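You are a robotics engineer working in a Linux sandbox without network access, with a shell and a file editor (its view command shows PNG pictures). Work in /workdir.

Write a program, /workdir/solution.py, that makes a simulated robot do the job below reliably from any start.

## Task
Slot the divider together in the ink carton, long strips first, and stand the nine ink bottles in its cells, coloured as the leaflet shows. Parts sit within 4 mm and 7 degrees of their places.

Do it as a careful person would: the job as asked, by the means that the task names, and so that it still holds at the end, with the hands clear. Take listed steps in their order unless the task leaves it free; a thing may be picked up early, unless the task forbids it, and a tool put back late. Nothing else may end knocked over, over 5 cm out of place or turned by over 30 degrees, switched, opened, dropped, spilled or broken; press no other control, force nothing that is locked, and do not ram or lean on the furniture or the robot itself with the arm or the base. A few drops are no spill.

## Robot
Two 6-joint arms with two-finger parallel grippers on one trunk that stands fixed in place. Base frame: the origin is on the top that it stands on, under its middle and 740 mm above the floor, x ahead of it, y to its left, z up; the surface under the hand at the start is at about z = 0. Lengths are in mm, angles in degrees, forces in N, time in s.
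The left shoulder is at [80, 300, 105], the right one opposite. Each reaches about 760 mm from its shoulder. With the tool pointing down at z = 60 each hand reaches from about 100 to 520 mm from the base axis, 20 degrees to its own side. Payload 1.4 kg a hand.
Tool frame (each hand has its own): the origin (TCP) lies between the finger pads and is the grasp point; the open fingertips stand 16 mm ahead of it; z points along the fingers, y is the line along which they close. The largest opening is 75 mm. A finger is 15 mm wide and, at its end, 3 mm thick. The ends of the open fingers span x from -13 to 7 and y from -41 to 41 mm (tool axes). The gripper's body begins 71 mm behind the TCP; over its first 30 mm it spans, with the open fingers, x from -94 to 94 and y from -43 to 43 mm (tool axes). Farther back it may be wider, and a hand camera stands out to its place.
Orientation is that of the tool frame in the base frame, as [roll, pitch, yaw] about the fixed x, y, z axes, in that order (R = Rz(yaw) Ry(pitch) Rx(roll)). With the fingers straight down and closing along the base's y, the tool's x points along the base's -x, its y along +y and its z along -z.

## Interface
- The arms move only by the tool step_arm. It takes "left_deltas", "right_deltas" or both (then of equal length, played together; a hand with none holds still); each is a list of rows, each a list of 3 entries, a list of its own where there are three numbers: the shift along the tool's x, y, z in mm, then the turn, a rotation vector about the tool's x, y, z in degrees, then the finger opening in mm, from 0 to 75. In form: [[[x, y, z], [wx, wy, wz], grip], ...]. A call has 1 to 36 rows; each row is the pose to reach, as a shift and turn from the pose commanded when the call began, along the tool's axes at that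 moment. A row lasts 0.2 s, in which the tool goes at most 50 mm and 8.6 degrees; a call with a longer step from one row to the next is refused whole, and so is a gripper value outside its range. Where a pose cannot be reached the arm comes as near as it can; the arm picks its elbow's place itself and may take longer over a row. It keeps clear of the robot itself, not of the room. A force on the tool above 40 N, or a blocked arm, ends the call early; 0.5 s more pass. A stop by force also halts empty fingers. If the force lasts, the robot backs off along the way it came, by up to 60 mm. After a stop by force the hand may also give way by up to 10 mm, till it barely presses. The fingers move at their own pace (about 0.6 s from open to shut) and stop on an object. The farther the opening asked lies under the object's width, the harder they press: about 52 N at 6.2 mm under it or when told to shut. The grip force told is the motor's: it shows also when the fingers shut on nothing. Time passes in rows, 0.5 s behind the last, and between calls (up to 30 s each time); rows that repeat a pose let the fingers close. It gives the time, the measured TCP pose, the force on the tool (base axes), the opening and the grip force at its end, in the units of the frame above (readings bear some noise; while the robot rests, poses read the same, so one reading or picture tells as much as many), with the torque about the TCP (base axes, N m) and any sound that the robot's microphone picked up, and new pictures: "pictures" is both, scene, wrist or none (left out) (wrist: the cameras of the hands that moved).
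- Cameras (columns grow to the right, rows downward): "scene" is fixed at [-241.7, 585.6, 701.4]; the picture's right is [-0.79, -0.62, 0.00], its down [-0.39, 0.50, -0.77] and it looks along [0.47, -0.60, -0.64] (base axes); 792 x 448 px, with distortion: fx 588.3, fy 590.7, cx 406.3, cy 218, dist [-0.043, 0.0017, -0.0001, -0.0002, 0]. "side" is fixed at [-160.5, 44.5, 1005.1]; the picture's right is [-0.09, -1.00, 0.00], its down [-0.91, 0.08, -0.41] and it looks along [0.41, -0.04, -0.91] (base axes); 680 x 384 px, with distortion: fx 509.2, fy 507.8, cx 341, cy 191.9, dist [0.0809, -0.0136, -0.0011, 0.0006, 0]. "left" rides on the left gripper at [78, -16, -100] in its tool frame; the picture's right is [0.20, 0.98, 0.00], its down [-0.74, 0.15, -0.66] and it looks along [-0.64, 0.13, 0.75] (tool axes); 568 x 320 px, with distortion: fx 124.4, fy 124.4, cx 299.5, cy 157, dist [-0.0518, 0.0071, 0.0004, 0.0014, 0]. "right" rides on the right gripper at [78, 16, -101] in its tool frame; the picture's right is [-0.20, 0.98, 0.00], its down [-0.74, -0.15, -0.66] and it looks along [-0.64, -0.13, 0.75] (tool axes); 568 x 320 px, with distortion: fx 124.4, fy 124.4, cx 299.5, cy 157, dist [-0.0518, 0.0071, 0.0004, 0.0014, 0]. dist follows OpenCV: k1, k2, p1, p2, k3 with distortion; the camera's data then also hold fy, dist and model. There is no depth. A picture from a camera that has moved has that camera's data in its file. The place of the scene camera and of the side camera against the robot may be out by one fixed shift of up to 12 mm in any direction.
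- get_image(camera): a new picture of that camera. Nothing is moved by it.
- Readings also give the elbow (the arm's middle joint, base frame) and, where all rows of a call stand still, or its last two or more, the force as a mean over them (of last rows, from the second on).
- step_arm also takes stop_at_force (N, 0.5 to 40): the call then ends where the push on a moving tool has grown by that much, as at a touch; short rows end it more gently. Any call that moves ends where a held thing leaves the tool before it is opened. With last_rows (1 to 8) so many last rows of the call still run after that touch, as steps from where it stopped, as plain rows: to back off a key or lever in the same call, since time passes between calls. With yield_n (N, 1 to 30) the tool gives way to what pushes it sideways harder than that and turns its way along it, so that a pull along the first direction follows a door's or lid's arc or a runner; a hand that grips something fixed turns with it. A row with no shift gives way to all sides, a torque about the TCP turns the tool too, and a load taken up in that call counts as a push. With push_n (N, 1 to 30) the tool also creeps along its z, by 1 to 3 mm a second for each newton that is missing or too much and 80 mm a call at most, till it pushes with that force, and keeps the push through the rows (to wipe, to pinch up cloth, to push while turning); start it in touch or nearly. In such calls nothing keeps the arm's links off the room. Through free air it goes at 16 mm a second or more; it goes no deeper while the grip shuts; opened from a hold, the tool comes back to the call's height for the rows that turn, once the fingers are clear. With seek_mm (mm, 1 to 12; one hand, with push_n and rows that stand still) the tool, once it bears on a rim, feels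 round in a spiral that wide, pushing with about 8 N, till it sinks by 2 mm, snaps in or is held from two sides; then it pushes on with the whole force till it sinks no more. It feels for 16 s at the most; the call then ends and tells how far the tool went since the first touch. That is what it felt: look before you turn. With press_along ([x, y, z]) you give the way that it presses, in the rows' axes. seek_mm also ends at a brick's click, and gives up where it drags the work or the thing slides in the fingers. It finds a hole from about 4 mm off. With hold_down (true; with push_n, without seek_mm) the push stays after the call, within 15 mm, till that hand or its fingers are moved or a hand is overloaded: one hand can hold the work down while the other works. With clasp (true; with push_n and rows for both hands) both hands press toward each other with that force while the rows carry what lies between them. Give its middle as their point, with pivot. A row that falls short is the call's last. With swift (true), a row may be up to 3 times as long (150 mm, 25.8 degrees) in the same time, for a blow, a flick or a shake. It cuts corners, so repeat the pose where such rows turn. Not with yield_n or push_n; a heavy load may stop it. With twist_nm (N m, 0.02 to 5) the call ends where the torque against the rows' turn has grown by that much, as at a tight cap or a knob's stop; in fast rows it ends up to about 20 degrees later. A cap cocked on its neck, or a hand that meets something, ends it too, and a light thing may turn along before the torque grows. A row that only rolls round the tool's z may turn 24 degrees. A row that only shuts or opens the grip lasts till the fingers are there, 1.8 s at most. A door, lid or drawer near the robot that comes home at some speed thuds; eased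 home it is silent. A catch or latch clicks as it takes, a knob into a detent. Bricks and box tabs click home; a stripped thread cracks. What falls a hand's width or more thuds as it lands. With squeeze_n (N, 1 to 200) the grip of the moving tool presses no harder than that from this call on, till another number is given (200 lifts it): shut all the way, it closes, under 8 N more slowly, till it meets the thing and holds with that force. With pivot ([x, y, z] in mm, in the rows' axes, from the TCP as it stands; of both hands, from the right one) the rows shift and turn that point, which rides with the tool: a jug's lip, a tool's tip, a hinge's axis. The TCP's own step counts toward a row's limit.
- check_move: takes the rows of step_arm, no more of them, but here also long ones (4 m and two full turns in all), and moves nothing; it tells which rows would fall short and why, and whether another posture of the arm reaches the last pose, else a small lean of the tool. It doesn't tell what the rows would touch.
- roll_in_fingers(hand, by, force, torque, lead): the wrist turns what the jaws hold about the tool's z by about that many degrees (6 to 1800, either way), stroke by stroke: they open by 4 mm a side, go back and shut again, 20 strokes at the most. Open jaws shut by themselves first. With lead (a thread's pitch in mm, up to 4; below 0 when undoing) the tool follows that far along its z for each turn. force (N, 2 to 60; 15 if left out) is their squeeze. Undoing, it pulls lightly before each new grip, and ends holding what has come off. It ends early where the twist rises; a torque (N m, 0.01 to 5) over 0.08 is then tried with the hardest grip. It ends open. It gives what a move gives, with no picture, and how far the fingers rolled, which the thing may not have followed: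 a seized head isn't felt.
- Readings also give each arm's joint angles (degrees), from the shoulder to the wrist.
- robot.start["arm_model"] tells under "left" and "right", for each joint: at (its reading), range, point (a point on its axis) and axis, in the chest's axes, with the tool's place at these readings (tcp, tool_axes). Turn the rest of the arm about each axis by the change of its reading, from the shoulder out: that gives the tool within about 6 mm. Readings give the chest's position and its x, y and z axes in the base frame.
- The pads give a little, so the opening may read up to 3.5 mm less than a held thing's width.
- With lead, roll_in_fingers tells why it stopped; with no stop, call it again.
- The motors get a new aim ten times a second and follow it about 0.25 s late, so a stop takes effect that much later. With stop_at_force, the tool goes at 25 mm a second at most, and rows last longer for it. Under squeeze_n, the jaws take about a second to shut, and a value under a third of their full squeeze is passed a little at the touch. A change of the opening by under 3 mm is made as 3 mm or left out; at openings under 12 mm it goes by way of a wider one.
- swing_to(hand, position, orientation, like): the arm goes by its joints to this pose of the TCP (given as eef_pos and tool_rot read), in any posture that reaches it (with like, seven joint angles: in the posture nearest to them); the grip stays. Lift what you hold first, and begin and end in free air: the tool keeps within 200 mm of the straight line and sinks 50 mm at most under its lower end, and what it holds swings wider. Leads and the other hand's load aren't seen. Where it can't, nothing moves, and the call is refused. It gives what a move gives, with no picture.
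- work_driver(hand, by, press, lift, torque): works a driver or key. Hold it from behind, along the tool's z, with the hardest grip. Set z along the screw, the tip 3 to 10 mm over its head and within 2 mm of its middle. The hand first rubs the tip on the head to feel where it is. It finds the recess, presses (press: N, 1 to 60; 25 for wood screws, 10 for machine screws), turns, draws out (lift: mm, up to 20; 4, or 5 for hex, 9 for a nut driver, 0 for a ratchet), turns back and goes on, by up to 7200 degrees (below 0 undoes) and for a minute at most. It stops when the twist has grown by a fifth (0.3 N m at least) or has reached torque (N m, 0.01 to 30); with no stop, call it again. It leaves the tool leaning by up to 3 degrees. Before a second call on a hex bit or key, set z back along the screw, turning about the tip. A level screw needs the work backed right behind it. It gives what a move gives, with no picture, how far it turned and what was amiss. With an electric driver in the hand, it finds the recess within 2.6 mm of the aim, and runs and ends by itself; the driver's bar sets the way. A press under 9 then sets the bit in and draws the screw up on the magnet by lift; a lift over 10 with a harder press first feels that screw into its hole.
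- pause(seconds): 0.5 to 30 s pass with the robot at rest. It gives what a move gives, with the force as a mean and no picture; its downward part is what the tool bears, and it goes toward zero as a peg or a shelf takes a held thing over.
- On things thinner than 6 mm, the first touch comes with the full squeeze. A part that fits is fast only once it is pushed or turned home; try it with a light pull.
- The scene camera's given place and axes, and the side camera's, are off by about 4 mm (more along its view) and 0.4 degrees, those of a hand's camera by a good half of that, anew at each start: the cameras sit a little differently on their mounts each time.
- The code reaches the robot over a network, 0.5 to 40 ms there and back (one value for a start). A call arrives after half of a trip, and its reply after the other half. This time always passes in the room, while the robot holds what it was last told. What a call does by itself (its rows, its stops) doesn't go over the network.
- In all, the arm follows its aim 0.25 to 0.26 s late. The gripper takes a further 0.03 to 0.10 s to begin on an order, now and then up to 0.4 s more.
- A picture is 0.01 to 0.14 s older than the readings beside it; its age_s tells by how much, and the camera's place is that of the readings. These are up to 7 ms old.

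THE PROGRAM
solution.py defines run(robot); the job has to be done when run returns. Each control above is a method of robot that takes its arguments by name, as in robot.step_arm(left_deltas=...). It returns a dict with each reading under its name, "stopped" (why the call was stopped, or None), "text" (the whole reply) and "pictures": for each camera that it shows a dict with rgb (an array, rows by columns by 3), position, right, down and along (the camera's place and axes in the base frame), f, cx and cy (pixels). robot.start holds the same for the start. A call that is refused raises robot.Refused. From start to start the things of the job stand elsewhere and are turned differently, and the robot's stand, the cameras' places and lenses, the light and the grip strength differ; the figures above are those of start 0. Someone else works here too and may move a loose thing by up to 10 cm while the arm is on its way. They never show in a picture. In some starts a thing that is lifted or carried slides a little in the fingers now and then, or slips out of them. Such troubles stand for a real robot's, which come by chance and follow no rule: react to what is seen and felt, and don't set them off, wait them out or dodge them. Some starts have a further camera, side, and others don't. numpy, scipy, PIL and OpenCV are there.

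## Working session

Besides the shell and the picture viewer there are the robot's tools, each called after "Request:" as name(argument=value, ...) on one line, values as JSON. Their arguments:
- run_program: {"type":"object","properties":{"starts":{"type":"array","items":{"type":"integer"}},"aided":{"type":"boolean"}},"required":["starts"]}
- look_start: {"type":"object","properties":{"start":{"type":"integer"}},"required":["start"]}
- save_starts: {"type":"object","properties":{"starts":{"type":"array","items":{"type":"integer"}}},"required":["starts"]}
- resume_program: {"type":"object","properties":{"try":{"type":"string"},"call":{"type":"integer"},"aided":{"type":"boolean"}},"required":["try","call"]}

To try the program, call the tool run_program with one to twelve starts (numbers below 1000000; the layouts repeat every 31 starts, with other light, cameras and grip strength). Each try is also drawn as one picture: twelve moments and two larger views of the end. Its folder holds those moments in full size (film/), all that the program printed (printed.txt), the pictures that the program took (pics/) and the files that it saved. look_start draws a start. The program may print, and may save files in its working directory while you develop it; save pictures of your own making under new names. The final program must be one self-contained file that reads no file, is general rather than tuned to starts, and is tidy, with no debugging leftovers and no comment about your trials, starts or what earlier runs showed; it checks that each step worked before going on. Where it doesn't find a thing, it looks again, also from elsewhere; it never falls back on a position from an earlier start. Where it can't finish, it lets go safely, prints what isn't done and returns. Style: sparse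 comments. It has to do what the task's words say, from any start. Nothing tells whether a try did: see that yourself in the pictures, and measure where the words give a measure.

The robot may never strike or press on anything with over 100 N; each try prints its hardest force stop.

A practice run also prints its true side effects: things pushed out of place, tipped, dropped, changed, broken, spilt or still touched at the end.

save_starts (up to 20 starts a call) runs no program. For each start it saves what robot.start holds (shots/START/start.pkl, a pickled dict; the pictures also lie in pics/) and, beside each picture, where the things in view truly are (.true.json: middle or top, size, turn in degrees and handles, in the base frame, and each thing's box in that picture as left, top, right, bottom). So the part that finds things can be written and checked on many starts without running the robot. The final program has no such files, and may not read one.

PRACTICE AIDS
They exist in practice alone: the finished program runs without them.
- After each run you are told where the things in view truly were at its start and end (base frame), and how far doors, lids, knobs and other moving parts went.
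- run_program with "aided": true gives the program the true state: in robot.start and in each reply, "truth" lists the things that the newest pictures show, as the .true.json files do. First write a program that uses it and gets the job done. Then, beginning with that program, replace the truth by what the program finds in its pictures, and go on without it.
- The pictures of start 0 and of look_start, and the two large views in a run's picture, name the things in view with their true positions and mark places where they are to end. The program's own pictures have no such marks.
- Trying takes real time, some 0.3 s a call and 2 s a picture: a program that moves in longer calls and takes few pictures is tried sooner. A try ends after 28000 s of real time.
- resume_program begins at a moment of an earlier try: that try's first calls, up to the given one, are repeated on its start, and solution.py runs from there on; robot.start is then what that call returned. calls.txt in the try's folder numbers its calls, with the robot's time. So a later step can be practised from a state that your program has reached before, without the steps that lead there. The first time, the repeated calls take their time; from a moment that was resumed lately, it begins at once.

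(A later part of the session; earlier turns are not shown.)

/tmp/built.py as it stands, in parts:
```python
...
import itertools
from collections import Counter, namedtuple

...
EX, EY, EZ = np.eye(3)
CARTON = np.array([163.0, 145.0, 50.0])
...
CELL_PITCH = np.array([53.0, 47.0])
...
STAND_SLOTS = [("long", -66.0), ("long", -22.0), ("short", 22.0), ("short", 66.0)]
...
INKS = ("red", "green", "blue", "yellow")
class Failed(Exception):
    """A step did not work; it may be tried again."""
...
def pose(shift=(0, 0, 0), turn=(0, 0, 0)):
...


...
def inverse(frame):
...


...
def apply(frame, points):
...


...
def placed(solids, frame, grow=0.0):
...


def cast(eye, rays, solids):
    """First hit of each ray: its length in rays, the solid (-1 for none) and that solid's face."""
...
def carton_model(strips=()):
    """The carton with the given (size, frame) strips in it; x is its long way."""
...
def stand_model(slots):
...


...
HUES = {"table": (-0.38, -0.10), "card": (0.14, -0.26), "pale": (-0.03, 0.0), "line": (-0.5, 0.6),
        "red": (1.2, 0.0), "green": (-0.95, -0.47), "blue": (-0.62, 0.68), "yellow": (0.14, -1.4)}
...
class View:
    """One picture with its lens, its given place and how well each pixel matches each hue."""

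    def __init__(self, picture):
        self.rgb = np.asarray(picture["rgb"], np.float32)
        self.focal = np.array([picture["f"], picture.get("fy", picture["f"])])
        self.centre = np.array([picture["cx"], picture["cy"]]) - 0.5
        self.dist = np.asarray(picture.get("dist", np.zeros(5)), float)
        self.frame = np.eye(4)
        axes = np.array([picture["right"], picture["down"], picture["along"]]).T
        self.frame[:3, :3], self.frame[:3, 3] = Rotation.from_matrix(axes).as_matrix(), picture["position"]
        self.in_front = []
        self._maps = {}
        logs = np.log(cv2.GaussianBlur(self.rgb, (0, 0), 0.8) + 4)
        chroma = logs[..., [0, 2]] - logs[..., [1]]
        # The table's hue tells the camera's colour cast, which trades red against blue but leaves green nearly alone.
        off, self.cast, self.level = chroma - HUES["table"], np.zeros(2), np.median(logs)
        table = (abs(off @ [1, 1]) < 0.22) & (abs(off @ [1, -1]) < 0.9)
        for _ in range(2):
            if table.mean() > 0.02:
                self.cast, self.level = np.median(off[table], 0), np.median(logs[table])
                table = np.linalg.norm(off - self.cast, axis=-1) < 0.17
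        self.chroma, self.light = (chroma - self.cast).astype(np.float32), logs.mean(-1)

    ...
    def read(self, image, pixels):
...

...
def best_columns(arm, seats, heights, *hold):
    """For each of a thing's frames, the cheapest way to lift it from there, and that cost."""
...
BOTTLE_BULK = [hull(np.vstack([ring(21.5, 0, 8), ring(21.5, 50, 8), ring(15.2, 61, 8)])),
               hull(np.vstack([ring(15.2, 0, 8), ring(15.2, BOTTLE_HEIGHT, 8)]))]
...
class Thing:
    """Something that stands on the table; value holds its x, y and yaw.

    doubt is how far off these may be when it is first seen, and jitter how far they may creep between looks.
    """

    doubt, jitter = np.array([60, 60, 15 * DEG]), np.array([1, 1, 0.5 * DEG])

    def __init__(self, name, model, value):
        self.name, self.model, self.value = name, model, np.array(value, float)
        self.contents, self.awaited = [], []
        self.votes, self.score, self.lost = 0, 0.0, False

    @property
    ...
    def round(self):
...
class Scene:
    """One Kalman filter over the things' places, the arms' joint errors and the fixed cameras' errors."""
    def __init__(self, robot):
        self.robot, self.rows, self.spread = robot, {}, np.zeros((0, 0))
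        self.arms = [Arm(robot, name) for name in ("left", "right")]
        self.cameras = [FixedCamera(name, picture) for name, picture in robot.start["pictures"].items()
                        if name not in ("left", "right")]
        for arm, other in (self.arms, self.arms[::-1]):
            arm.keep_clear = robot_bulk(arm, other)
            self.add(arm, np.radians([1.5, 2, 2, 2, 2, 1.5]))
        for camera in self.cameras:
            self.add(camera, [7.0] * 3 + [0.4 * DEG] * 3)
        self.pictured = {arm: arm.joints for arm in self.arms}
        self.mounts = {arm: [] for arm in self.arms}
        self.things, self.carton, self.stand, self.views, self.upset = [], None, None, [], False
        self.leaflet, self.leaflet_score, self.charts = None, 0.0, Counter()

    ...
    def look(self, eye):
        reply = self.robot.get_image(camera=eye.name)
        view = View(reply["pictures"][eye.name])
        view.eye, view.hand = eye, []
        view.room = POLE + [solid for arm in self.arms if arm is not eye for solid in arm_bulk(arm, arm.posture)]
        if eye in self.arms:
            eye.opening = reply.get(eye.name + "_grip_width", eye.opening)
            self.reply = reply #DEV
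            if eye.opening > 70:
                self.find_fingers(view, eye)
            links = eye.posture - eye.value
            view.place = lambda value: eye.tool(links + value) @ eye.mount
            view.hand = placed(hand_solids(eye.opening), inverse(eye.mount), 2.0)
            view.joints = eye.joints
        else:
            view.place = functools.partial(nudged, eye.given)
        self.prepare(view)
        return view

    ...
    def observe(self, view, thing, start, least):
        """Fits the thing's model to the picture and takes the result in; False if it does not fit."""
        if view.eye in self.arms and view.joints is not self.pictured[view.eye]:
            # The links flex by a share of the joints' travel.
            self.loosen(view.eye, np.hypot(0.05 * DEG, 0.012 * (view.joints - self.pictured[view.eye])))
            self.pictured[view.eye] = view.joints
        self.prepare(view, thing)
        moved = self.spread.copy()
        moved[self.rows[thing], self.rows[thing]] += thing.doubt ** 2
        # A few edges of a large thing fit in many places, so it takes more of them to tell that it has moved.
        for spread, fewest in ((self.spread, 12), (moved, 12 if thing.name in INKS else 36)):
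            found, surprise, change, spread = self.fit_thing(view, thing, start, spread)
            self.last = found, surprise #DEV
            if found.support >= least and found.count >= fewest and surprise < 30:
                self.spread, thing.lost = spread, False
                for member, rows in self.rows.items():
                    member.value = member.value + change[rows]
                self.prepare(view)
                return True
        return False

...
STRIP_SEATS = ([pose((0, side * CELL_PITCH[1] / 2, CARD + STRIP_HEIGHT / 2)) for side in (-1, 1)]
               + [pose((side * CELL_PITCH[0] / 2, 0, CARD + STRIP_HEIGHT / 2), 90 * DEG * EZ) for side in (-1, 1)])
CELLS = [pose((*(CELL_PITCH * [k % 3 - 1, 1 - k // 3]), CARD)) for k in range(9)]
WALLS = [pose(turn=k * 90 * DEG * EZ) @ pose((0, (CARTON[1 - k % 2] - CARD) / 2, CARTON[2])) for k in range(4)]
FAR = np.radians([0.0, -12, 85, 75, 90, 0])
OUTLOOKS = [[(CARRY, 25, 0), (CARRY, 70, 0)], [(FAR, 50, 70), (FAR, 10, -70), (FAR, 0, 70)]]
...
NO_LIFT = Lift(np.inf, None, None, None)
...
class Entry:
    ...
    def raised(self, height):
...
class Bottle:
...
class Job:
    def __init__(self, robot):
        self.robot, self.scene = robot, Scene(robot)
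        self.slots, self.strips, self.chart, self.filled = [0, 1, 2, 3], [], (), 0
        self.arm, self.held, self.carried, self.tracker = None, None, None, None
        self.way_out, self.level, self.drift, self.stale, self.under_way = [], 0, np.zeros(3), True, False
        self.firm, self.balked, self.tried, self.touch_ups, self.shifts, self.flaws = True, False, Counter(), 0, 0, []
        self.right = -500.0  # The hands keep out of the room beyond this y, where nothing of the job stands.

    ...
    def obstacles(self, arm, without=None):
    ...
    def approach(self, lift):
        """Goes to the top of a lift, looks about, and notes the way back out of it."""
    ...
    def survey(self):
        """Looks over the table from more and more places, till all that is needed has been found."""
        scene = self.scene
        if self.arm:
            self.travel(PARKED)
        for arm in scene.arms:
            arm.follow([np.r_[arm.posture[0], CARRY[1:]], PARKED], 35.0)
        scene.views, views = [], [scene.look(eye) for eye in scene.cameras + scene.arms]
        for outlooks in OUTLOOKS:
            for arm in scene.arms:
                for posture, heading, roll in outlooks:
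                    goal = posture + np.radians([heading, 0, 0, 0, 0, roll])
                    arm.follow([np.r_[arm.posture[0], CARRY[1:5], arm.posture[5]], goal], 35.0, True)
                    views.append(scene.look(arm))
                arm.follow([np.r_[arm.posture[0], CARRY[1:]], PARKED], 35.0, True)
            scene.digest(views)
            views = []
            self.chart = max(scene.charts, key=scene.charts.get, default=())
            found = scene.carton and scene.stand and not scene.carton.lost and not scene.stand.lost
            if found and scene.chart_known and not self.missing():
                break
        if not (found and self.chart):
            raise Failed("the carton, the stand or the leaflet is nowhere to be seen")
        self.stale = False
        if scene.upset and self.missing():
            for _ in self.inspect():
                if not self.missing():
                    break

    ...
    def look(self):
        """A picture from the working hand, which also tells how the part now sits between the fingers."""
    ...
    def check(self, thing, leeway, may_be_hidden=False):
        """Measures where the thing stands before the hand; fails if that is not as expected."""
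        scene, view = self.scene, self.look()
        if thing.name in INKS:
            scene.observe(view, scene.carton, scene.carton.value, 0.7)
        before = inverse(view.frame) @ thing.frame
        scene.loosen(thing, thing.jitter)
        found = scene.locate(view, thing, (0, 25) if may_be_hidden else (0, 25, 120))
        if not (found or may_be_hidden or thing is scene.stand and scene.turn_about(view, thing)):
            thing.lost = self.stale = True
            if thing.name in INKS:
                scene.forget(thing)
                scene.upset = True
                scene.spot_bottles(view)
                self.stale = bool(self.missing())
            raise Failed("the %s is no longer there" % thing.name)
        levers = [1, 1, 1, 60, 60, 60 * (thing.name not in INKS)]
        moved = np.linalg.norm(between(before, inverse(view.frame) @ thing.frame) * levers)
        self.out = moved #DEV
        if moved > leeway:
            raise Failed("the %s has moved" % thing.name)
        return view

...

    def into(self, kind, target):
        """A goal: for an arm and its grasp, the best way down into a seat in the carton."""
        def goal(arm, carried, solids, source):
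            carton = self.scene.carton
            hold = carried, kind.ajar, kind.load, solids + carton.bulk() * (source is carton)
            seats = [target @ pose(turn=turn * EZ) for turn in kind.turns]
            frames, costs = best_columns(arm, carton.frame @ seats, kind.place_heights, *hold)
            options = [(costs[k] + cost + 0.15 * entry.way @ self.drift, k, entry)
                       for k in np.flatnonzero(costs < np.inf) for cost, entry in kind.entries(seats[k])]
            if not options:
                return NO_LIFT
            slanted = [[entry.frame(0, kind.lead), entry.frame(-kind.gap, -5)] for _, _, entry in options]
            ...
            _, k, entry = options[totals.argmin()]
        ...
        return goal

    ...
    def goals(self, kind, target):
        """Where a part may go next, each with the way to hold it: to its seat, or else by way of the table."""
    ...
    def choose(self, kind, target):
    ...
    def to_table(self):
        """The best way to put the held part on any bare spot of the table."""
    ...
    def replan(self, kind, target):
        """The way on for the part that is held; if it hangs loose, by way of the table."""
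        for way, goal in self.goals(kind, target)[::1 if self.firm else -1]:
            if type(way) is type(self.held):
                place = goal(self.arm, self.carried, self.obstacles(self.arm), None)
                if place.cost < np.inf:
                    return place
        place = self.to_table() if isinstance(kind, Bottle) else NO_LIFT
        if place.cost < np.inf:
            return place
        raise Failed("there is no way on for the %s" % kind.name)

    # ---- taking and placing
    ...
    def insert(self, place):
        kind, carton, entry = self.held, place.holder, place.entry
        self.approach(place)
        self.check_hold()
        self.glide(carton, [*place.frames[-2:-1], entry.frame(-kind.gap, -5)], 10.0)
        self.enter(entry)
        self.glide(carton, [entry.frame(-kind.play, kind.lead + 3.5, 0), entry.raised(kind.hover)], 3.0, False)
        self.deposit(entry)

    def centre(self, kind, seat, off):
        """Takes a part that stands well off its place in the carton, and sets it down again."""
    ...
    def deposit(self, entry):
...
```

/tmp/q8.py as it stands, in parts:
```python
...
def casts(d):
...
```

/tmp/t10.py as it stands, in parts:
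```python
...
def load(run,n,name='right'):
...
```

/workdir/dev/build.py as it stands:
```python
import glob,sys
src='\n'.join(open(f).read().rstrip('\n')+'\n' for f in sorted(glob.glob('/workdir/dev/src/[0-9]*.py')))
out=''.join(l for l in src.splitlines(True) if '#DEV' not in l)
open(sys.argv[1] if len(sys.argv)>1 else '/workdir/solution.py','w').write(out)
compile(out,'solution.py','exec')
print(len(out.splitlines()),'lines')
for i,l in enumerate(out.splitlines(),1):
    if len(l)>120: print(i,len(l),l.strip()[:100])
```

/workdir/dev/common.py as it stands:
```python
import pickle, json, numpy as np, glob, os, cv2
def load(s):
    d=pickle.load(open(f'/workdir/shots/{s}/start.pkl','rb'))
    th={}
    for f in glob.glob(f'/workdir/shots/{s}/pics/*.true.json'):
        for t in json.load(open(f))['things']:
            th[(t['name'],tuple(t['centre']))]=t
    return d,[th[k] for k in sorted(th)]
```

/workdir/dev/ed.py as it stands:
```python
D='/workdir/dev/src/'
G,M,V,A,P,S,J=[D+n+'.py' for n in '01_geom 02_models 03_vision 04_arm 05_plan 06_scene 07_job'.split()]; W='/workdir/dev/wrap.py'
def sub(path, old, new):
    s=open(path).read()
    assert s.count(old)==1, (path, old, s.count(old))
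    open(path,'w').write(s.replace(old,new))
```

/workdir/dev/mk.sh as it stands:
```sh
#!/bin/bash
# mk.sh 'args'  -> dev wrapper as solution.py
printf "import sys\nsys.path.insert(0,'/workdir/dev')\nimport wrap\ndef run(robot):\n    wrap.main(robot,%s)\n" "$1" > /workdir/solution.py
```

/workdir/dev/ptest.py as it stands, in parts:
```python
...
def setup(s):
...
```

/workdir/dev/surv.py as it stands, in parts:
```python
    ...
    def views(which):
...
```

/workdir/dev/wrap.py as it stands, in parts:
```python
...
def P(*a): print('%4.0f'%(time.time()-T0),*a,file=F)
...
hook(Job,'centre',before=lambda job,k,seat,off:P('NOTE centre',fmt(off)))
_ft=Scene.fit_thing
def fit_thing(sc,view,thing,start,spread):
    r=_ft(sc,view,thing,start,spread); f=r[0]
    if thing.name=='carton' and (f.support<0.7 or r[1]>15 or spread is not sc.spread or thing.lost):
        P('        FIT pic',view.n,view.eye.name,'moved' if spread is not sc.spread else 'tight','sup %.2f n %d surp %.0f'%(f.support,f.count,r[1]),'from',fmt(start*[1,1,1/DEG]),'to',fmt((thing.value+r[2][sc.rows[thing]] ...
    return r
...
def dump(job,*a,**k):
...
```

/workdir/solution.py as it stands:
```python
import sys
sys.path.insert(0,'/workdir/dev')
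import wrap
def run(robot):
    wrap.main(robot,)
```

```bash
cd /workdir/dev; cat > /tmp/q9.py <<'EOF'
from see import *
import re
out=[]
for d in sorted(glob.glob('/workdir/runs/04[168]_*')+glob.glob('/workdir/runs/03[12]_*')):
    run=d.split('/')[-1]
    try: V,FT=pickle.load(open(d+'/views.pkl','rb'))
    except Exception as e: continue
    tr=open(d+'/trace.txt').read()
    info={int(m[1]):(float(m[2]),int(m[3]),np.array(m[4].split(),float),np.array(m[5].split(),float)) for m in re.finditer(r'pic (\d+) carton out [\d.]+ sup ([\d.]+) n (\d+) .*?rel ([-\d. ]*) \| true-est ([-\d. ]*) tilt',tr)}
    held={n for n,tag,m,*_ in FT if tag=='held' and m[0]=='BottleModel'}
    V={v[0]:v for v in V}
    for n,tag,(cls,hue,lines,solids),fr,front,extra in FT:
        if tag!='carton' or n not in held or n not in info: continue
        sup,cnt,rel,err=info[n]
        if not 0<rel[2]<62: continue
        _,name,rgb,focal,centre,dist,frame,truth=V[n]
        cell=np.round(rel[:2]/CELL_PITCH).astype(int); k=(1-cell[1])*3+cell[0]+1
        out.append((run,n,sup,cnt,rel,err,fr,k,(focal,centre,dist)))
pickle.dump(out,open('/tmp/q9.pkl','wb')); print(len(out))
EOF
PYTHONPATH=.:$PYTHONPATH timeout 550 python /tmp/q9.py
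cat > /tmp/q10.py <<'EOF'
from lib import *
import pickle
out=pickle.load(open('/tmp/q9.pkl','rb'))
RIMS=np.array([apply(w,np.outer(np.linspace(-65,65,8),EX)) for w in WALLS])
rows=[]
for run,n,sup,cnt,rel,err,fr,k,_ in out:
    if not 0<=k<9 or not 42<rel[2]: continue
    cam=inverse(fr); solids=[s for c in CELLS[:k] for s in placed(BOTTLE_BULK,c)]+placed(BOTTLE_BULK,pose(rel[:3]))
    p=apply(fr,RIMS); ins=(abs(p[...,1])<1.3*p[...,2])&(abs(p[...,0])<2.4*p[...,2])
    vis=ins&(cast(cam[:3,3],RIMS-cam[:3,3],solids)[0]>1)
    c=vis.sum(1); rows.append((min(c[0]+c[2],c[1]+c[3]),c.sum(),sup,cnt,np.linalg.norm(err[:2]),k,cam[2,3]))
    if (run,n) in [('048_start657',m) for m in range(144,152)]: print(run,n,c,sup,cnt,err)
r=np.array(rows)
for col,name,bins in [(0,'min',[0,1,2,3,4,6,8,11,17]),(1,'sum',[0,8,11,14,18,22,33]),(6,'height',[0,150,165,180,200,300])]:
    for lo,hi in zip(bins,bins[1:]):
        m=(r[:,col]>=lo)&(r[:,col]<hi)
        if m.any(): print(name,lo,hi,m.sum(),'sup',np.percentile(r[m,2],[5,50]).round(2),'n',np.percentile(r[m,3],[5,50]),'err',np.percentile(r[m,4],[50,90,100]).round(1),'cells',np.bincount(r[m,5].astype(int),minlength=9))
EOF
PYTHONPATH=.:$PYTHONPATH python /tmp/q10.py
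```

```text
2331
048_start657 147 [0 1 5 1] 0.77 43 [-5.   1.   0.2]
048_start657 148 [0 1 5 0] 0.69 40 [-3.8 -1.5  0.3]
min 0 1 5 sup [0.89 0.95] n [18. 30.] err [0.7 3.2 3.7] cells [0 0 0 0 0 0 0 2 3]
min 1 2 12 sup [0.73 0.84] n [34.2 39.5] err [2.6 3.5 4.1] cells [ 0  0  0  0  0  0  1  0 11]
min 2 3 24 sup [0.74 0.86] n [35.3 53.5] err [1.2 2.2 5.1] cells [ 0  0  3  0  0  0  1  0 20]
min 3 4 55 sup [0.72 0.96] n [44.7 79. ] err [1.  2.6 3.8] cells [ 0  8  9  0  0 15  0 10 13]
min 4 6 121 sup [0.69 0.97] n [59. 84.] err [1.2 3.  4.4] cells [ 6  8 26  0  0  9 17 23 32]
min 6 8 106 sup [0.81 0.95] n [ 70.25 109.  ] err [1.1 2.2 3.8] cells [12  0 10  6  4 21 31 15  7]
min 8 11 216 sup [0.83 0.94] n [103.75 132.  ] err [1.  2.1 3.9] cells [18 16 14 44 43 21 31 28  1]
min 11 17 173 sup [0.87 0.96] n [127.6 156. ] err [0.8 1.5 3.4] cells [40 44 16 26 31 12  4  0  0]
sum 0 8 10 sup [0.65 0.9 ] n [18.  35.5] err [2.  4.2 5.1] cells [0 0 0 0 0 0 2 2 6]
sum 8 11 52 sup [0.73 0.92] n [37.  55.5] err [1.4 3.2 3.9] cells [ 0  0  1  0  0  5  0 10 36]
sum 11 14 90 sup [0.76 0.96] n [59. 76.] err [1.2 2.9 4.4] cells [ 0  0 20  0  0 21 10 21 18]
sum 14 18 136 sup [0.72 0.95] n [ 72.5 105. ] err [1.  2.4 4.1] cells [10 15  8  4  2  9 38 24 26]
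sum 18 22 140 sup [0.8  0.94] n [101.95 123.  ] err [0.9 1.9 3.7] cells [ 9  7 15 23 19 19 29 18  1]
sum 22 33 284 sup [0.87 0.96] n [115.3 152. ] err [0.9 1.7 3.9] cells [57 54 34 49 57 24  6  3  0]
height 0 150 31 sup [0.76 0.88] n [29. 88.] err [2.3 3.7 5.1] cells [ 0  0  0  5 10 10  2  4  0]
height 150 165 43 sup [0.72 0.93] n [ 59.1 113. ] err [1.2 3.2 4.4] cells [2 0 0 7 8 8 7 5 6]
height 165 180 96 sup [0.72 0.92] n [ 38.  122.5] err [1.1 2.8 4.2] cells [10  8  8  8  9  5 15 10 23]
height 180 200 199 sup [0.74 0.95] n [ 47.9 125. ] err [1.  2.4 4.1] cells [27 25 38  9 17 15 14 21 33]
height 200 300 343 sup [0.85 0.96] n [ 67. 124.] err [0.9 1.7 3.4] cells [37 43 32 47 34 40 47 38 25]
```

```bash
cd /workdir/dev; cat > /tmp/e2.py <<'EOF'
from ed import *
# white balance
sub(V,'''    """One picture with its lens, its given place and how well each pixel matches each hue."""

    def __init__(self, picture):''','''    """One picture with its lens, its given place and how well each pixel matches each hue.

    casts are the colour casts of the same camera's earlier pictures.
    """

    def __init__(self, picture, casts=()):''')
sub(V,'''        off, self.cast, self.level = chroma - HUES["table"], np.zeros(2), np.median(logs)
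        table = (abs(off @ [1, 1]) < 0.22) & (abs(off @ [1, -1]) < 0.9)
        for _ in range(2):
            if table.mean() > 0.02:
                self.cast, self.level = np.median(off[table], 0), np.median(logs[table])
                table = np.linalg.norm(off - self.cast, axis=-1) < 0.17
''','''        off, self.level = chroma - HUES["table"], np.median(logs)
        usual, leeway = (np.median(casts, 0), 0.04) if len(casts) > 2 else (np.zeros(2), np.inf)
        table, self.cast = (abs(off @ [1, 1]) < 0.22) & (abs(off @ [1, -1]) < 0.9), usual
        for _ in range(2):
            if table.mean() > 0.02:
                self.cast = np.clip(np.median(off[table], 0), usual - leeway, usual + leeway)
                self.level = np.median(logs[table])
                table = np.linalg.norm(off - self.cast, axis=-1) < 0.17
''')
sub(S,'''        self.mounts = {arm: [] for arm in self.arms}
''','''        self.mounts, self.casts = defaultdict(list), defaultdict(list)
''')
sub(S,'''        view = View(reply["pictures"][eye.name])
''','''        view = View(reply["pictures"][eye.name], self.casts[eye])
        self.casts[eye].append(view.cast)
''')
sub(G,"from collections import Counter, namedtuple","from collections import Counter, defaultdict, namedtuple")
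# proof
sub(S,'''    doubt is how far off these may be when it is first seen, and jitter how far they may creep between looks.
''','''    doubt is how far off these may be when it is first seen, and jitter how far they may creep between looks.
    proof is the most edges that a picture has shown of it since it was last sought.
''')
sub(S,"self.votes, self.score, self.lost = 0, 0.0, False","self.votes, self.proof, self.score, self.lost = 0, 0, 0.0, False")
sub(S,"(moved, 12 if thing.name in INKS else 36)):","(moved, 12 if thing.name in INKS else max(36, thing.proof))):")
sub(S,"                self.spread, thing.lost = spread, False\n","                self.spread, thing.lost, thing.proof = spread, False, max(thing.proof, found.count)\n")
sub(J,'''        scene.views, views = [], [scene.look(eye) for eye in scene.cameras + scene.arms]
''','''        for thing in scene.things:
            thing.proof = 0
        scene.views, views = [], [scene.look(eye) for eye in scene.cameras + scene.arms]
''')
sub(J,'''        before = inverse(view.frame) @ thing.frame
''','''        before, thing.proof = inverse(view.frame) @ thing.frame, 0
''')
# sight
sub(J,'''FAR = np.radians(''','''RIM = np.array([apply(wall, np.outer(np.linspace(-65, 65, 8), EX)) for wall in WALLS])
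FAR = np.radians(''')
sub(J,'''            frames, costs = best_columns(arm, carton.frame @ seats, kind.place_heights, *hold)
''','''            frames, costs = best_columns(arm, carton.frame @ seats, kind.place_heights, *hold)
            if isinstance(kind, Bottle):
                for k in np.flatnonzero(costs < np.inf):
                    costs[k] += self.poor_sight(arm, carried, seats[k])
''')
sub(J,'''    def into(self, kind, target):
''','''    def camera_over(self, arm, carried, seat):
        """The camera's frame, in the carton's, as a part is about to enter its seat."""
        return pose(CARTON[2] * EZ) @ seat @ inverse(carried) @ arm.mount

    def poor_sight(self, arm, carried, seat):
        """The cost of seeing little of the carton's rim past the bottles, or of seeing it from where tries failed."""
        carton, camera = self.scene.carton, self.camera_over(arm, carried, seat)
        eye, points = camera[:3, 3], apply(inverse(camera), RIM)
        bottles = carton.contents + placed(BOTTLE_BULK, pose(CARTON[2] * EZ) @ seat)
        seen = (abs(points[..., 1]) < 1.3 * points[..., 2]) & (cast(eye, RIM - eye, bottles)[0] > 1)
        tries = sum(np.linalg.norm(eye - other) < 45 for other in self.standpoints)
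        return 1.5 * np.exp(-seen.reshape(2, 2, -1).sum((0, 2)) / 3).sum() + tries ** 3

    def into(self, kind, target):
''')
sub(J,'''        self.right = -500.0 ''','''        self.standpoints = []
        self.right = -500.0 ''')
sub(J,'''        kind, carton, entry = self.held, place.holder, place.entry
        self.approach(place)
''','''        kind, carton, entry = self.held, place.holder, place.entry
        self.standpoints.append(self.camera_over(self.arm, self.carried, entry.seat)[:3, 3])
        self.approach(place)
''')
sub(J,'''entry.raised(kind.hover)], 3.0, False)
        self.deposit(entry)
''','''entry.raised(kind.hover)], 3.0, False)
        self.deposit(entry)
        self.standpoints = []
''')
sub(J,'''        """The way on for the part that is held; if it hangs loose, by way of the table."""
        for way, goal in self.goals(kind, target)[::1 if self.firm else -1]:
            if type(way) is type(self.held):
                place = goal(self.arm, self.carried, self.obstacles(self.arm), None)
                if place.cost < np.inf:
                    return place
        place = self.to_table() if isinstance(kind, Bottle) else NO_LIFT
        if place.cost < np.inf:
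            return place
        raise Failed("there is no way on for the %s" % kind.name)
''','''        """The way on for the part that is held; if it hangs loose or the direct way is bad, by way of the table."""
        best = NO_LIFT
        for way, goal in self.goals(kind, target)[::1 if self.firm else -1]:
            if type(way) is type(self.held) and best.cost > 8:
                place = goal(self.arm, self.carried, self.obstacles(self.arm), None)
                best = min(best, place, key=lambda lift: lift.cost)
        if best.cost == np.inf and isinstance(kind, Bottle):
            best = self.to_table()
        if best.cost == np.inf:
            raise Failed("there is no way on for the %s" % kind.name)
        return best
''')
EOF
cp -r src src_bak13; sed -i 's/^cp.*//' /dev/null; PYTHONPATH=.:$PYTHONPATH python /tmp/e2.py; cat lib.py | head -5; grep -n "mounts" src/*; 
cat > /tmp/p1.py <<'EOF'
from ptest import *
import sys
mode=sys.argv[1]
real=Job.poor_sight
if mode=='old': Job.poor_sight=lambda *a:0.0
for s in map(int,sys.argv[2:]):
    job=setup(s); sc=job.scene; t0=time.time(); row=[]
    job.slots=[]; sc.stand.model=stand_model([]); job.strips=[(s_,f) for (s_,_),f in zip(STAND_SLOTS,STRIP_SEATS)]; sc.carton.model=carton_model(job.strips)
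    for ink,cell in zip(job.chart,CELLS):
        try:
            p=job.choose(Bottle(ink),cell); e=p.place.entry
            ps=real(job,p.arm,p.carried,e.seat) if e else -1
            row.append('%s%2.0f/%.1f/%.1f'%(p.arm.name[0],np.degrees(np.arccos(-p.carried[2,2])),p.cost-ps*(mode!='old'),ps)); job.arm=p.arm; sc.things.remove(p.part.holder)
        except Failed: row.append('NONE')
        sc.carton.contents+=placed(BOTTLE_BULK,cell)
    print('%2d'%s,mode,' '.join(row),'%.0fs'%(time.time()-t0),flush=True)
EOF
(PYTHONPATH=.:$PYTHONPATH python /tmp/p1.py old $(seq 0 2 30) > /tmp/old.txt 2>&1 &  PYTHONPATH=.:$PYTHONPATH python /tmp/p1.py new $(seq 0 2 30) > /tmp/new.txt 2>&1; wait); sleep 5; cat /tmp/old.txt /tmp/new.txt | sort -s -n -k1,1
```

```text
import glob,sys
SRC='\n'.join(open(f).read().rstrip('\n')+'\n' for f in sorted(glob.glob('/workdir/dev/src/[0-9]*.py')))
open('/tmp/built.py','w').write(SRC)
exec(compile(SRC,'/tmp/built.py','exec'),globals())
np.set_printoptions(suppress=True,linewidth=200,precision=2)
src/06_scene.py:100:        self.mounts, self.casts = defaultdict(list), defaultdict(list)
src/06_scene.py:145:            self.mounts[arm].append(inverse(found.frame)[:3, 3])
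src/06_scene.py:146:            arm.mount[:3, 3] = np.median(self.mounts[arm], 0)
Still running in the background as job /tmp/bash_jobs.1000/195d68b3a668 (pid 11680).sed: couldn't edit /dev/null: not a regular file
```

```bash
cat /tmp/old.txt /tmp/new.txt | sort -s -n -k1,1 | awk '{printf "%s %s", $1,$2; for(i=5;i<=NF;i++) printf " %s",$i; print ""}'
```

```text
0 old r22/1.0/0.1 r22/2.3/0.5 r22/2.1/0.1 r12/2.7/0.1 r12/6.7/0.1 r22/1.2/0.1 r22/1.2/0.1 38s
0 new r22/1.2/0.1 r22/2.3/0.5 r22/2.1/0.1 r12/2.7/0.1 r12/6.7/0.1 r22/1.2/0.1 r22/1.2/0.1 39s
2 old r22/1.3/0.6 r22/1.5/0.1 r32/2.4/0.2 r22/1.7/0.2 r22/1.0/0.2 r12/1.1/0.1 r22/1.2/0.3 32s
2 new r22/1.3/0.6 r22/1.5/0.1 r32/2.5/0.1 r22/1.7/0.2 r22/1.0/0.2 r12/1.1/0.1 r22/1.2/0.3 34s
4 old r22/1.1/0.6 r22/1.5/0.1 r22/1.6/0.1 r12/1.5/0.1 r 0/4.0/0.1 r12/1.2/0.1 r22/1.7/0.3 35s
4 new r22/1.1/0.6 r22/1.5/0.1 r22/1.6/0.1 r12/1.5/0.1 r 0/4.0/0.1 r12/1.2/0.1 r22/1.7/0.3 38s
6 old l12/2.5/0.6 l22/1.6/0.1 l22/2.4/0.1 l32/2.6/0.4 r42/3.1/1.0 l32/2.2/0.1 l22/1.3/0.3 41s
6 new l12/2.5/0.5 l22/1.6/0.1 l22/2.4/0.1 r32/2.7/0.1 r42/3.1/0.4 l32/2.2/0.1 l22/1.3/0.3 42s
8 old r22/1.8/0.6 r22/1.6/0.1 r22/1.8/0.1 r12/1.5/0.1 r32/1.6/0.2 r22/1.0/0.1 r22/1.1/0.3 33s
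8 new r22/1.8/0.6 r22/1.6/0.1 r22/1.8/0.1 r12/1.5/0.1 r32/1.6/0.2 r22/1.0/0.1 r22/1.1/0.3 35s
10 old r12/1.1/0.6 r22/1.5/0.1 r22/1.7/0.1 r22/1.9/0.3 r22/1.4/0.2 r12/1.2/0.1 r12/1.2/0.3 34s
10 new r12/1.1/0.6 r22/1.5/0.1 r22/1.7/0.1 r22/1.9/0.3 r22/1.4/0.2 r12/1.2/0.1 r12/1.2/0.2 36s
12 old r22/1.4/0.6 r32/1.6/0.3 r32/2.2/0.1 r12/1.6/0.1 r12/1.2/0.3 r32/1.6/0.2 r22/1.1/0.1 32s
12 new r22/1.4/0.6 r22/1.6/0.1 r32/2.2/0.1 r12/1.6/0.1 r22/1.2/0.2 r22/1.7/0.1 r22/1.1/0.1 33s
14 old l22/2.3/0.4 r32/2.1/0.4 r22/1.8/0.1 r12/2.0/0.1 r22/1.3/0.4 r32/1.4/0.1 r22/1.4/0.1 44s
14 new r12/2.3/0.1 r22/1.9/0.2 r22/1.8/0.1 r12/2.0/0.1 r22/1.5/0.2 r32/1.4/0.1 r22/1.4/0.1 45s
16 old r22/1.4/0.8 r12/2.4/0.1 r22/1.8/0.1 r22/1.5/0.1 r12/1.4/0.2 r32/1.4/0.1 r 6/3.4/0.1 34s
16 new r22/1.8/0.1 r12/2.4/0.1 r22/1.8/0.1 r22/1.5/0.1 r12/1.4/0.2 r32/1.4/0.1 r 6/3.4/0.1 35s
18 old r12/1.3/0.1 r12/1.9/0.6 r12/3.5/0.1 r22/2.3/0.1 r22/1.2/0.4 r 0/5.3/0.1 r22/3.3/0.1 43s
18 new r12/1.3/0.1 r12/2.0/0.3 r12/3.5/0.1 r22/2.3/0.1 r22/1.2/0.4 r 0/5.3/0.1 r22/3.3/0.1 43s
20 old l22/1.3/0.1 l22/1.8/0.6 r42/3.1/0.3 r42/3.1/0.1 r42/3.6/0.6 r42/3.4/1.1 r42/3.5/1.2 38s
20 new l22/1.3/0.1 l22/1.8/0.6 r42/3.1/0.3 r42/3.1/0.1 r42/3.6/0.6 l 0/3.6/0.2 r42/3.7/1.2 43s
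22 old l22/1.1/0.1 l22/2.0/0.6 l22/1.8/0.1 l22/1.9/0.1 l22/1.8/0.8 l22/1.3/0.2 l32/2.5/0.8 44s
22 new l22/1.1/0.1 l22/2.0/0.6 l22/1.8/0.1 l12/1.9/0.0 l22/1.8/0.8 l22/1.3/0.2 l32/3.1/0.2 46s
24 old r12/1.4/0.8 r22/1.7/0.2 r22/2.3/0.1 r22/2.4/0.3 r22/1.3/0.2 r12/1.3/0.1 r32/3.0/0.5 32s
24 new r22/1.5/0.6 r22/1.7/0.1 r22/2.3/0.1 r12/2.5/0.1 r22/1.3/0.2 r12/1.3/0.1 r22/3.1/0.3 34s
26 old r22/0.7/0.1 r22/1.8/0.7 r22/1.7/0.1 r12/2.3/0.1 r22/1.1/0.8 r50/3.3/0.5 r50/3.2/0.4 30s
26 new r22/0.7/0.1 r22/1.8/0.7 r22/1.7/0.1 r12/2.3/0.1 r22/1.5/0.4 r42/3.5/0.4 r50/3.2/0.4 32s
28 old r22/0.7/0.1 r22/1.9/0.7 r22/1.9/0.1 r32/2.5/0.1 r22/1.3/0.8 r 0/4.3/0.2 r22/1.3/0.2 33s
28 new r22/0.7/0.1 r22/2.0/0.5 r22/1.9/0.1 r32/2.5/0.1 r22/1.6/0.4 r 6/4.4/0.1 r22/1.3/0.2 40s
30 old r22/1.2/0.5 l22/1.8/0.0 r22/1.9/0.1 r22/2.0/0.3 r 6/3.1/0.0 r22/1.8/0.1 r12/2.2/1.2 48s
30 new r22/1.6/0.3 l22/1.8/0.0 r22/1.9/0.1 r12/2.2/0.1 r 6/3.1/0.0 r22/1.8/0.1 r12/2.2/0.2 47s
```

```bash
cd /workdir/dev; python - <<'EOF'
s=open('wrap.py').read()
s=s.replace("_ft=Scene.fit_thing","""_check=Job.check
def check(job,thing,leeway,may_be_hidden=False):
    if thing is job.scene.carton and job.held and job.filled==6 and not may_be_hidden and CFG.get('blind',0)>0:
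        CFG['blind']-=1; P('NOTE forced blind'); job.scene.locate=lambda *a:False
    try: return _check(job,thing,leeway,may_be_hidden)
    finally: job.scene.__dict__.pop('locate',None)
Job.check=check
_ft=Scene.fit_thing""").replace("if thing.name=='carton' and (f.support<0.7","if thing.name=='carton' and f.count and (f.support<0.7")
open('wrap.py','w').write(s)
EOF
python build.py; ./mk.sh "blind=2"
```

```text
2158 lines
```

Request:
run_program(starts=[626,409,657,640,642,650], aided=true)

```text
start 626: the program ran to its end; ended at 918 s after 600 calls; force stops 0; side effects: none; picture: runs/049_start626/film.png
truly, at the start (base frame, mm): ink carton middle [320.0, 184.0, 25.0], turned -92.0 degrees; long divider strip middle [276.0, 376.0, 33.0], turned -99.0 degrees; short divider strip middle [363.0, 363.0, 33.0], turned -99.0 degrees; long divider strip middle [320.0, 369.0, 33.0], turned -99.0 degrees; short divider strip middle [406.0, 356.0, 33.0], turned -99.0 degrees; red ink bottle middle [182.0, 256.0, 40.0], turned 111.0 degrees; green ink bottle middle [188.0, 116.0, 40.0], turned 40.0 degrees; blue ink bottle middle [275.0, -45.0, 40.0], turned 140.0 degrees; green ink bottle middle [374.0, 20.0, 40.0], turned 95.0 degrees; yellow ink bottle middle [424.0, -46.0, 40.0], turned 3.0 degrees; green ink bottle middle [81.0, -90.0, 40.0], turned 24.0 degrees; blue ink bottle middle [116.0, 160.0, 40.0], turned 123.0 degrees; green ink bottle middle [378.0, -106.0, 40.0], turned -171.0 degrees; red ink bottle middle [306.0, -209.0, 40.0], turned -172.0 degrees; strip stand middle [341.0, 366.0, 11.0], turned -99.0 degrees; ink carton leaflet middle [546.0, 206.0, 133.0], turned -90.0 degrees
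truly, at the end (base frame, mm): ink carton middle [320.0, 187.0, 25.0], turned -92.0 degrees; long divider strip middle [297.0, 188.0, 25.0], turned 87.0 degrees; short divider strip middle [322.0, 213.0, 25.0], turned 178.0 degrees; long divider strip middle [344.0, 186.0, 25.0], turned 88.0 degrees; short divider strip middle [319.0, 161.0, 25.0], turned 178.0 degrees; red ink bottle middle [364.0, 135.0, 43.0], turned 51.0 degrees; green ink bottle middle [365.0, 185.0, 43.0], turned 53.0 degrees; blue ink bottle middle [270.0, 137.0, 43.0], turned 169.0 degrees; green ink bottle middle [324.0, 240.0, 43.0], turned 120.0 degrees; yellow ink bottle middle [321.0, 187.0, 43.0], turned 31.0 degrees; green ink bottle middle [274.0, 189.0, 43.0], turned 128.0 degrees; blue ink bottle middle [368.0, 239.0, 43.0], turned 136.0 degrees; green ink bottle middle [317.0, 134.0, 43.0], turned -145.0 degrees; red ink bottle middle [275.0, 242.0, 43.0], turned -128.0 degrees; strip stand middle [342.0, 366.0, 11.0], turned -100.0 degrees; red plug middle [303.0, 502.0, 7.0], turned -90.0 degrees
Done: the divider is built and the nine bottles stand in their cells.
worst long 2: 0.5 mm 1 deg | short 2: 1.2 mm 0 deg | bottle 9: 2.9 mm 0 deg
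real time 1377 s, 200 pictures, 317 MB

start 409: the program ran to its end; ended at 878 s after 571 calls; force stops 0; side effects: none; picture: runs/049_start409/film.png
truly, at the start (base frame, mm): ink carton middle [320.0, 184.0, 25.0], turned -92.0 degrees; long divider strip middle [276.0, 376.0, 33.0], turned -99.0 degrees; short divider strip middle [363.0, 363.0, 33.0], turned -99.0 degrees; long divider strip middle [320.0, 369.0, 33.0], turned -99.0 degrees; short divider strip middle [406.0, 356.0, 33.0], turned -99.0 degrees; red ink bottle middle [182.0, 256.0, 40.0], turned 111.0 degrees; green ink bottle middle [188.0, 116.0, 40.0], turned 40.0 degrees; blue ink bottle middle [275.0, -45.0, 40.0], turned 140.0 degrees; green ink bottle middle [374.0, 20.0, 40.0], turned 95.0 degrees; yellow ink bottle middle [424.0, -46.0, 40.0], turned 3.0 degrees; green ink bottle middle [81.0, -90.0, 40.0], turned 24.0 degrees; blue ink bottle middle [116.0, 160.0, 40.0], turned 123.0 degrees; green ink bottle middle [378.0, -106.0, 40.0], turned -171.0 degrees; red ink bottle middle [306.0, -209.0, 40.0], turned -172.0 degrees; strip stand middle [341.0, 366.0, 11.0], turned -99.0 degrees; ink carton leaflet middle [546.0, 206.0, 133.0], turned -90.0 degrees
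truly, at the end (base frame, mm): ink carton middle [322.0, 185.0, 25.0], turned -92.0 degrees; long divider strip middle [299.0, 186.0, 25.0], turned 87.0 degrees; short divider strip middle [324.0, 211.0, 25.0], turned 179.0 degrees; long divider strip middle [346.0, 185.0, 25.0], turned 88.0 degrees; short divider strip middle [321.0, 159.0, 25.0], turned 178.0 degrees; red ink bottle middle [369.0, 132.0, 43.0], turned 50.0 degrees; green ink bottle middle [369.0, 183.0, 43.0], turned 54.0 degrees; blue ink bottle middle [274.0, 134.0, 43.0], turned 171.0 degrees; green ink bottle middle [325.0, 238.0, 43.0], turned 122.0 degrees; yellow ink bottle middle [323.0, 185.0, 43.0], turned 31.0 degrees; green ink bottle middle [274.0, 187.0, 43.0], turned 130.0 degrees; blue ink bottle middle [369.0, 237.0, 43.0], turned 138.0 degrees; green ink bottle middle [320.0, 132.0, 43.0], turned -144.0 degrees; red ink bottle middle [278.0, 239.0, 43.0], turned -133.0 degrees; strip stand middle [343.0, 366.0, 11.0], turned -99.0 degrees; red plug middle [303.0, 502.0, 7.0], turned -90.0 degrees
Done: the divider is built and the nine bottles stand in their cells.
worst long 2: 1.0 mm 0 deg | short 2: 1.2 mm 2 deg | bottle 9: 2.5 mm 0 deg
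real time 1323 s, 195 pictures, 323 MB

start 657: the program ran to its end; ended at 1291 s after 776 calls; force stops 0; side effects: none; picture: runs/049_start657/film.png
truly, at the start (base frame, mm): ink carton middle [320.0, 184.0, 25.0], turned -92.0 degrees; long divider strip middle [276.0, 376.0, 33.0], turned -99.0 degrees; short divider strip middle [363.0, 363.0, 33.0], turned -99.0 degrees; long divider strip middle [320.0, 369.0, 33.0], turned -99.0 degrees; short divider strip middle [406.0, 356.0, 33.0], turned -99.0 degrees; red ink bottle middle [182.0, 256.0, 40.0], turned 111.0 degrees; green ink bottle middle [188.0, 116.0, 40.0], turned 40.0 degrees; blue ink bottle middle [275.0, -45.0, 40.0], turned 140.0 degrees; green ink bottle middle [374.0, 20.0, 40.0], turned 95.0 degrees; yellow ink bottle middle [424.0, -46.0, 40.0], turned 3.0 degrees; green ink bottle middle [81.0, -90.0, 40.0], turned 24.0 degrees; blue ink bottle middle [116.0, 160.0, 40.0], turned 123.0 degrees; green ink bottle middle [378.0, -106.0, 40.0], turned -171.0 degrees; red ink bottle middle [306.0, -209.0, 40.0], turned -172.0 degrees; strip stand middle [341.0, 366.0, 11.0], turned -99.0 degrees; ink carton leaflet middle [546.0, 206.0, 133.0], turned -90.0 degrees
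truly, at the end (base frame, mm): ink carton middle [320.0, 185.0, 25.0], turned -93.0 degrees; long divider strip middle [296.0, 185.0, 25.0], turned 86.0 degrees; short divider strip middle [321.0, 211.0, 25.0], turned 180.0 degrees; long divider strip middle [343.0, 184.0, 25.0], turned 86.0 degrees; short divider strip middle [318.0, 158.0, 25.0], turned 178.0 degrees; red ink bottle middle [363.0, 129.0, 43.0], turned 48.0 degrees; green ink bottle middle [368.0, 182.0, 43.0], turned 53.0 degrees; blue ink bottle middle [270.0, 136.0, 43.0], turned 169.0 degrees; green ink bottle middle [322.0, 238.0, 43.0], turned 121.0 degrees; yellow ink bottle middle [320.0, 185.0, 43.0], turned 31.0 degrees; green ink bottle middle [274.0, 187.0, 43.0], turned 128.0 degrees; blue ink bottle middle [370.0, 235.0, 43.0], turned 136.0 degrees; green ink bottle middle [317.0, 131.0, 43.0], turned 19.0 degrees; red ink bottle middle [276.0, 240.0, 43.0], turned -101.0 degrees; strip stand middle [342.0, 366.0, 11.0], turned -99.0 degrees; red plug middle [303.0, 502.0, 7.0], turned -90.0 degrees
Done: the divider is built and the nine bottles stand in their cells.
worst long 2: 1.3 mm 0 deg | short 2: 0.8 mm 0 deg | bottle 9: 1.6 mm 0 deg
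real time 1944 s, 268 pictures, 330 MB

start 640: the program ran to its end; ended at 836 s after 544 calls; force stops 0; side effects: none; picture: runs/049_start640/film.png
truly, at the start (base frame, mm): ink carton middle [199.0, 170.0, 25.0], turned 168.0 degrees; long divider strip middle [165.0, 409.0, 33.0], turned -126.0 degrees; short divider strip middle [237.0, 357.0, 33.0], turned -126.0 degrees; long divider strip middle [201.0, 383.0, 33.0], turned -126.0 degrees; short divider strip middle [272.0, 332.0, 33.0], turned -126.0 degrees; red ink bottle middle [210.0, -93.0, 40.0], turned -139.0 degrees; green ink bottle middle [57.0, -98.0, 40.0], turned -18.0 degrees; blue ink bottle middle [299.0, -138.0, 40.0], turned 112.0 degrees; green ink bottle middle [343.0, 79.0, 40.0], turned 4.0 degrees; yellow ink bottle middle [466.0, -179.0, 40.0], turned -141.0 degrees; green ink bottle middle [170.0, -22.0, 40.0], turned -102.0 degrees; blue ink bottle middle [399.0, 280.0, 40.0], turned 125.0 degrees; green ink bottle middle [397.0, -18.0, 40.0], turned -168.0 degrees; red ink bottle middle [253.0, -272.0, 40.0], turned -101.0 degrees; ink carton leaflet middle [559.0, 161.0, 133.0], turned -86.0 degrees; strip stand middle [219.0, 370.0, 11.0], turned -126.0 degrees
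truly, at the end (base frame, mm): ink carton middle [201.0, 186.0, 25.0], turned 171.0 degrees; long divider strip middle [197.0, 163.0, 25.0], turned 171.0 degrees; short divider strip middle [175.0, 190.0, 25.0], turned 80.0 degrees; long divider strip middle [205.0, 209.0, 25.0], turned 170.0 degrees; short divider strip middle [227.0, 182.0, 25.0], turned 81.0 degrees; red ink bottle middle [260.0, 224.0, 43.0], turned -73.0 degrees; green ink bottle middle [193.0, 139.0, 43.0], turned 2.0 degrees; blue ink bottle middle [246.0, 130.0, 43.0], turned 144.0 degrees; green ink bottle middle [210.0, 232.0, 43.0], turned 38.0 degrees; yellow ink bottle middle [199.0, 185.0, 43.0], turned -75.0 degrees; green ink bottle middle [149.0, 193.0, 43.0], turned -127.0 degrees; blue ink bottle middle [158.0, 241.0, 43.0], turned 114.0 degrees; green ink bottle middle [254.0, 177.0, 43.0], turned -150.0 degrees; red ink bottle middle [141.0, 148.0, 43.0], turned -4.0 degrees; strip stand middle [220.0, 369.0, 11.0], turned -125.0 degrees; red plug middle [303.0, 502.0, 7.0], turned -90.0 degrees
Done: the divider is built and the nine bottles stand in their cells.
worst long 2: 0.4 mm 0 deg | short 2: 0.2 mm 0 deg | bottle 9: 2.3 mm 0 deg
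real time 1282 s, 188 pictures, 318 MB

start 642: the program ran to its end; ended at 1009 s after 638 calls; force stops 0; side effects: none; picture: runs/049_start642/film.png
truly, at the start (base frame, mm): ink carton middle [318.0, 159.0, 25.0], turned 178.0 degrees; long divider strip middle [218.0, 364.0, 33.0], turned -102.0 degrees; short divider strip middle [304.0, 346.0, 33.0], turned -102.0 degrees; long divider strip middle [261.0, 355.0, 33.0], turned -102.0 degrees; short divider strip middle [347.0, 337.0, 33.0], turned -102.0 degrees; red ink bottle middle [236.0, -153.0, 40.0], turned -73.0 degrees; green ink bottle middle [156.0, 40.0, 40.0], turned -70.0 degrees; blue ink bottle middle [482.0, -139.0, 40.0], turned 4.0 degrees; green ink bottle middle [384.0, -1.0, 40.0], turned 8.0 degrees; yellow ink bottle middle [251.0, 15.0, 40.0], turned -13.0 degrees; green ink bottle middle [162.0, 179.0, 40.0], turned -1.0 degrees; blue ink bottle middle [251.0, -223.0, 40.0], turned 138.0 degrees; green ink bottle middle [276.0, -76.0, 40.0], turned 68.0 degrees; red ink bottle middle [94.0, -72.0, 40.0], turned 0.0 degrees; strip stand middle [283.0, 350.0, 11.0], turned -102.0 degrees; ink carton leaflet middle [542.0, 157.0, 133.0], turned -91.0 degrees
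truly, at the end (base frame, mm): ink carton middle [313.0, 186.0, 25.0], turned -179.0 degrees; long divider strip middle [313.0, 164.0, 25.0], turned -178.0 degrees; short divider strip middle [286.0, 186.0, 25.0], turned 91.0 degrees; long divider strip middle [311.0, 210.0, 25.0], turned -178.0 degrees; short divider strip middle [338.0, 188.0, 25.0], turned 91.0 degrees; red ink bottle middle [259.0, 139.0, 43.0], turned -25.0 degrees; green ink bottle middle [366.0, 187.0, 43.0], turned -36.0 degrees; blue ink bottle middle [259.0, 232.0, 43.0], turned 50.0 degrees; green ink bottle middle [259.0, 184.0, 43.0], turned -4.0 degrees; yellow ink bottle middle [314.0, 186.0, 43.0], turned 13.0 degrees; green ink bottle middle [312.0, 235.0, 43.0], turned 17.0 degrees; blue ink bottle middle [365.0, 141.0, 43.0], turned -160.0 degrees; green ink bottle middle [315.0, 140.0, 43.0], turned 85.0 degrees; red ink bottle middle [363.0, 235.0, 43.0], turned 94.0 degrees; strip stand middle [285.0, 350.0, 11.0], turned -102.0 degrees; red plug middle [303.0, 502.0, 7.0], turned -90.0 degrees
Done: the divider is built and the nine bottles stand in their cells.
worst long 2: 1.7 mm 0 deg | short 2: 2.1 mm 0 deg | bottle 9: 2.5 mm 0 deg
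real time 1483 s, 219 pictures, 314 MB

start 650: the program ran to its end; ended at 884 s after 590 calls; force stops 0; side effects: none; picture: runs/049_start650/film.png
truly, at the start (base frame, mm): ink carton middle [250.0, -7.0, 25.0], turned -3.0 degrees; long divider strip middle [260.0, 214.0, 33.0], turned -64.0 degrees; short divider strip middle [338.0, 253.0, 33.0], turned -64.0 degrees; long divider strip middle [299.0, 234.0, 33.0], turned -64.0 degrees; short divider strip middle [378.0, 273.0, 33.0], turned -64.0 degrees; red ink bottle middle [327.0, -207.0, 40.0], turned 173.0 degrees; green ink bottle middle [40.0, -133.0, 40.0], turned -136.0 degrees; blue ink bottle middle [377.0, -18.0, 40.0], turned 157.0 degrees; green ink bottle middle [384.0, 78.0, 40.0], turned -3.0 degrees; yellow ink bottle middle [330.0, -302.0, 40.0], turned -23.0 degrees; green ink bottle middle [251.0, -175.0, 40.0], turned 148.0 degrees; blue ink bottle middle [206.0, -327.0, 40.0], turned 12.0 degrees; green ink bottle middle [323.0, -133.0, 40.0], turned 26.0 degrees; red ink bottle middle [136.0, -213.0, 40.0], turned -49.0 degrees; strip stand middle [319.0, 244.0, 11.0], turned -64.0 degrees; red plug middle [303.0, 402.0, 7.0], turned -90.0 degrees
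truly, at the end (base frame, mm): ink carton middle [253.0, -1.0, 25.0], turned -2.0 degrees; long divider strip middle [253.0, -25.0, 25.0], turned 1.0 degrees; short divider strip middle [227.0, -1.0, 25.0], turned -91.0 degrees; long divider strip middle [254.0, 22.0, 25.0], turned -1.0 degrees; short divider strip middle [279.0, -1.0, 25.0], turned -92.0 degrees; red ink bottle middle [306.0, 44.0, 43.0], turned -175.0 degrees; green ink bottle middle [251.0, -47.0, 43.0], turned -152.0 degrees; blue ink bottle middle [200.0, 48.0, 43.0], turned 140.0 degrees; green ink bottle middle [200.0, -1.0, 43.0], turned -52.0 degrees; yellow ink bottle middle [252.0, -2.0, 43.0], turned 36.0 degrees; green ink bottle middle [305.0, -1.0, 43.0], turned -155.0 degrees; blue ink bottle middle [305.0, -48.0, 43.0], turned 129.0 degrees; green ink bottle middle [254.0, 47.0, 43.0], turned 53.0 degrees; red ink bottle middle [198.0, -48.0, 43.0], turned -50.0 degrees; red plug middle [303.0, 402.0, 7.0], turned -90.0 degrees; red lead middle [191.0, 445.0, 3.0]
Done: the divider is built and the nine bottles stand in their cells.
worst long 2: 1.0 mm 0 deg | short 2: 1.0 mm 0 deg | bottle 9: 2.1 mm 0 deg
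real time 1363 s, 198 pictures, 318 MB
```

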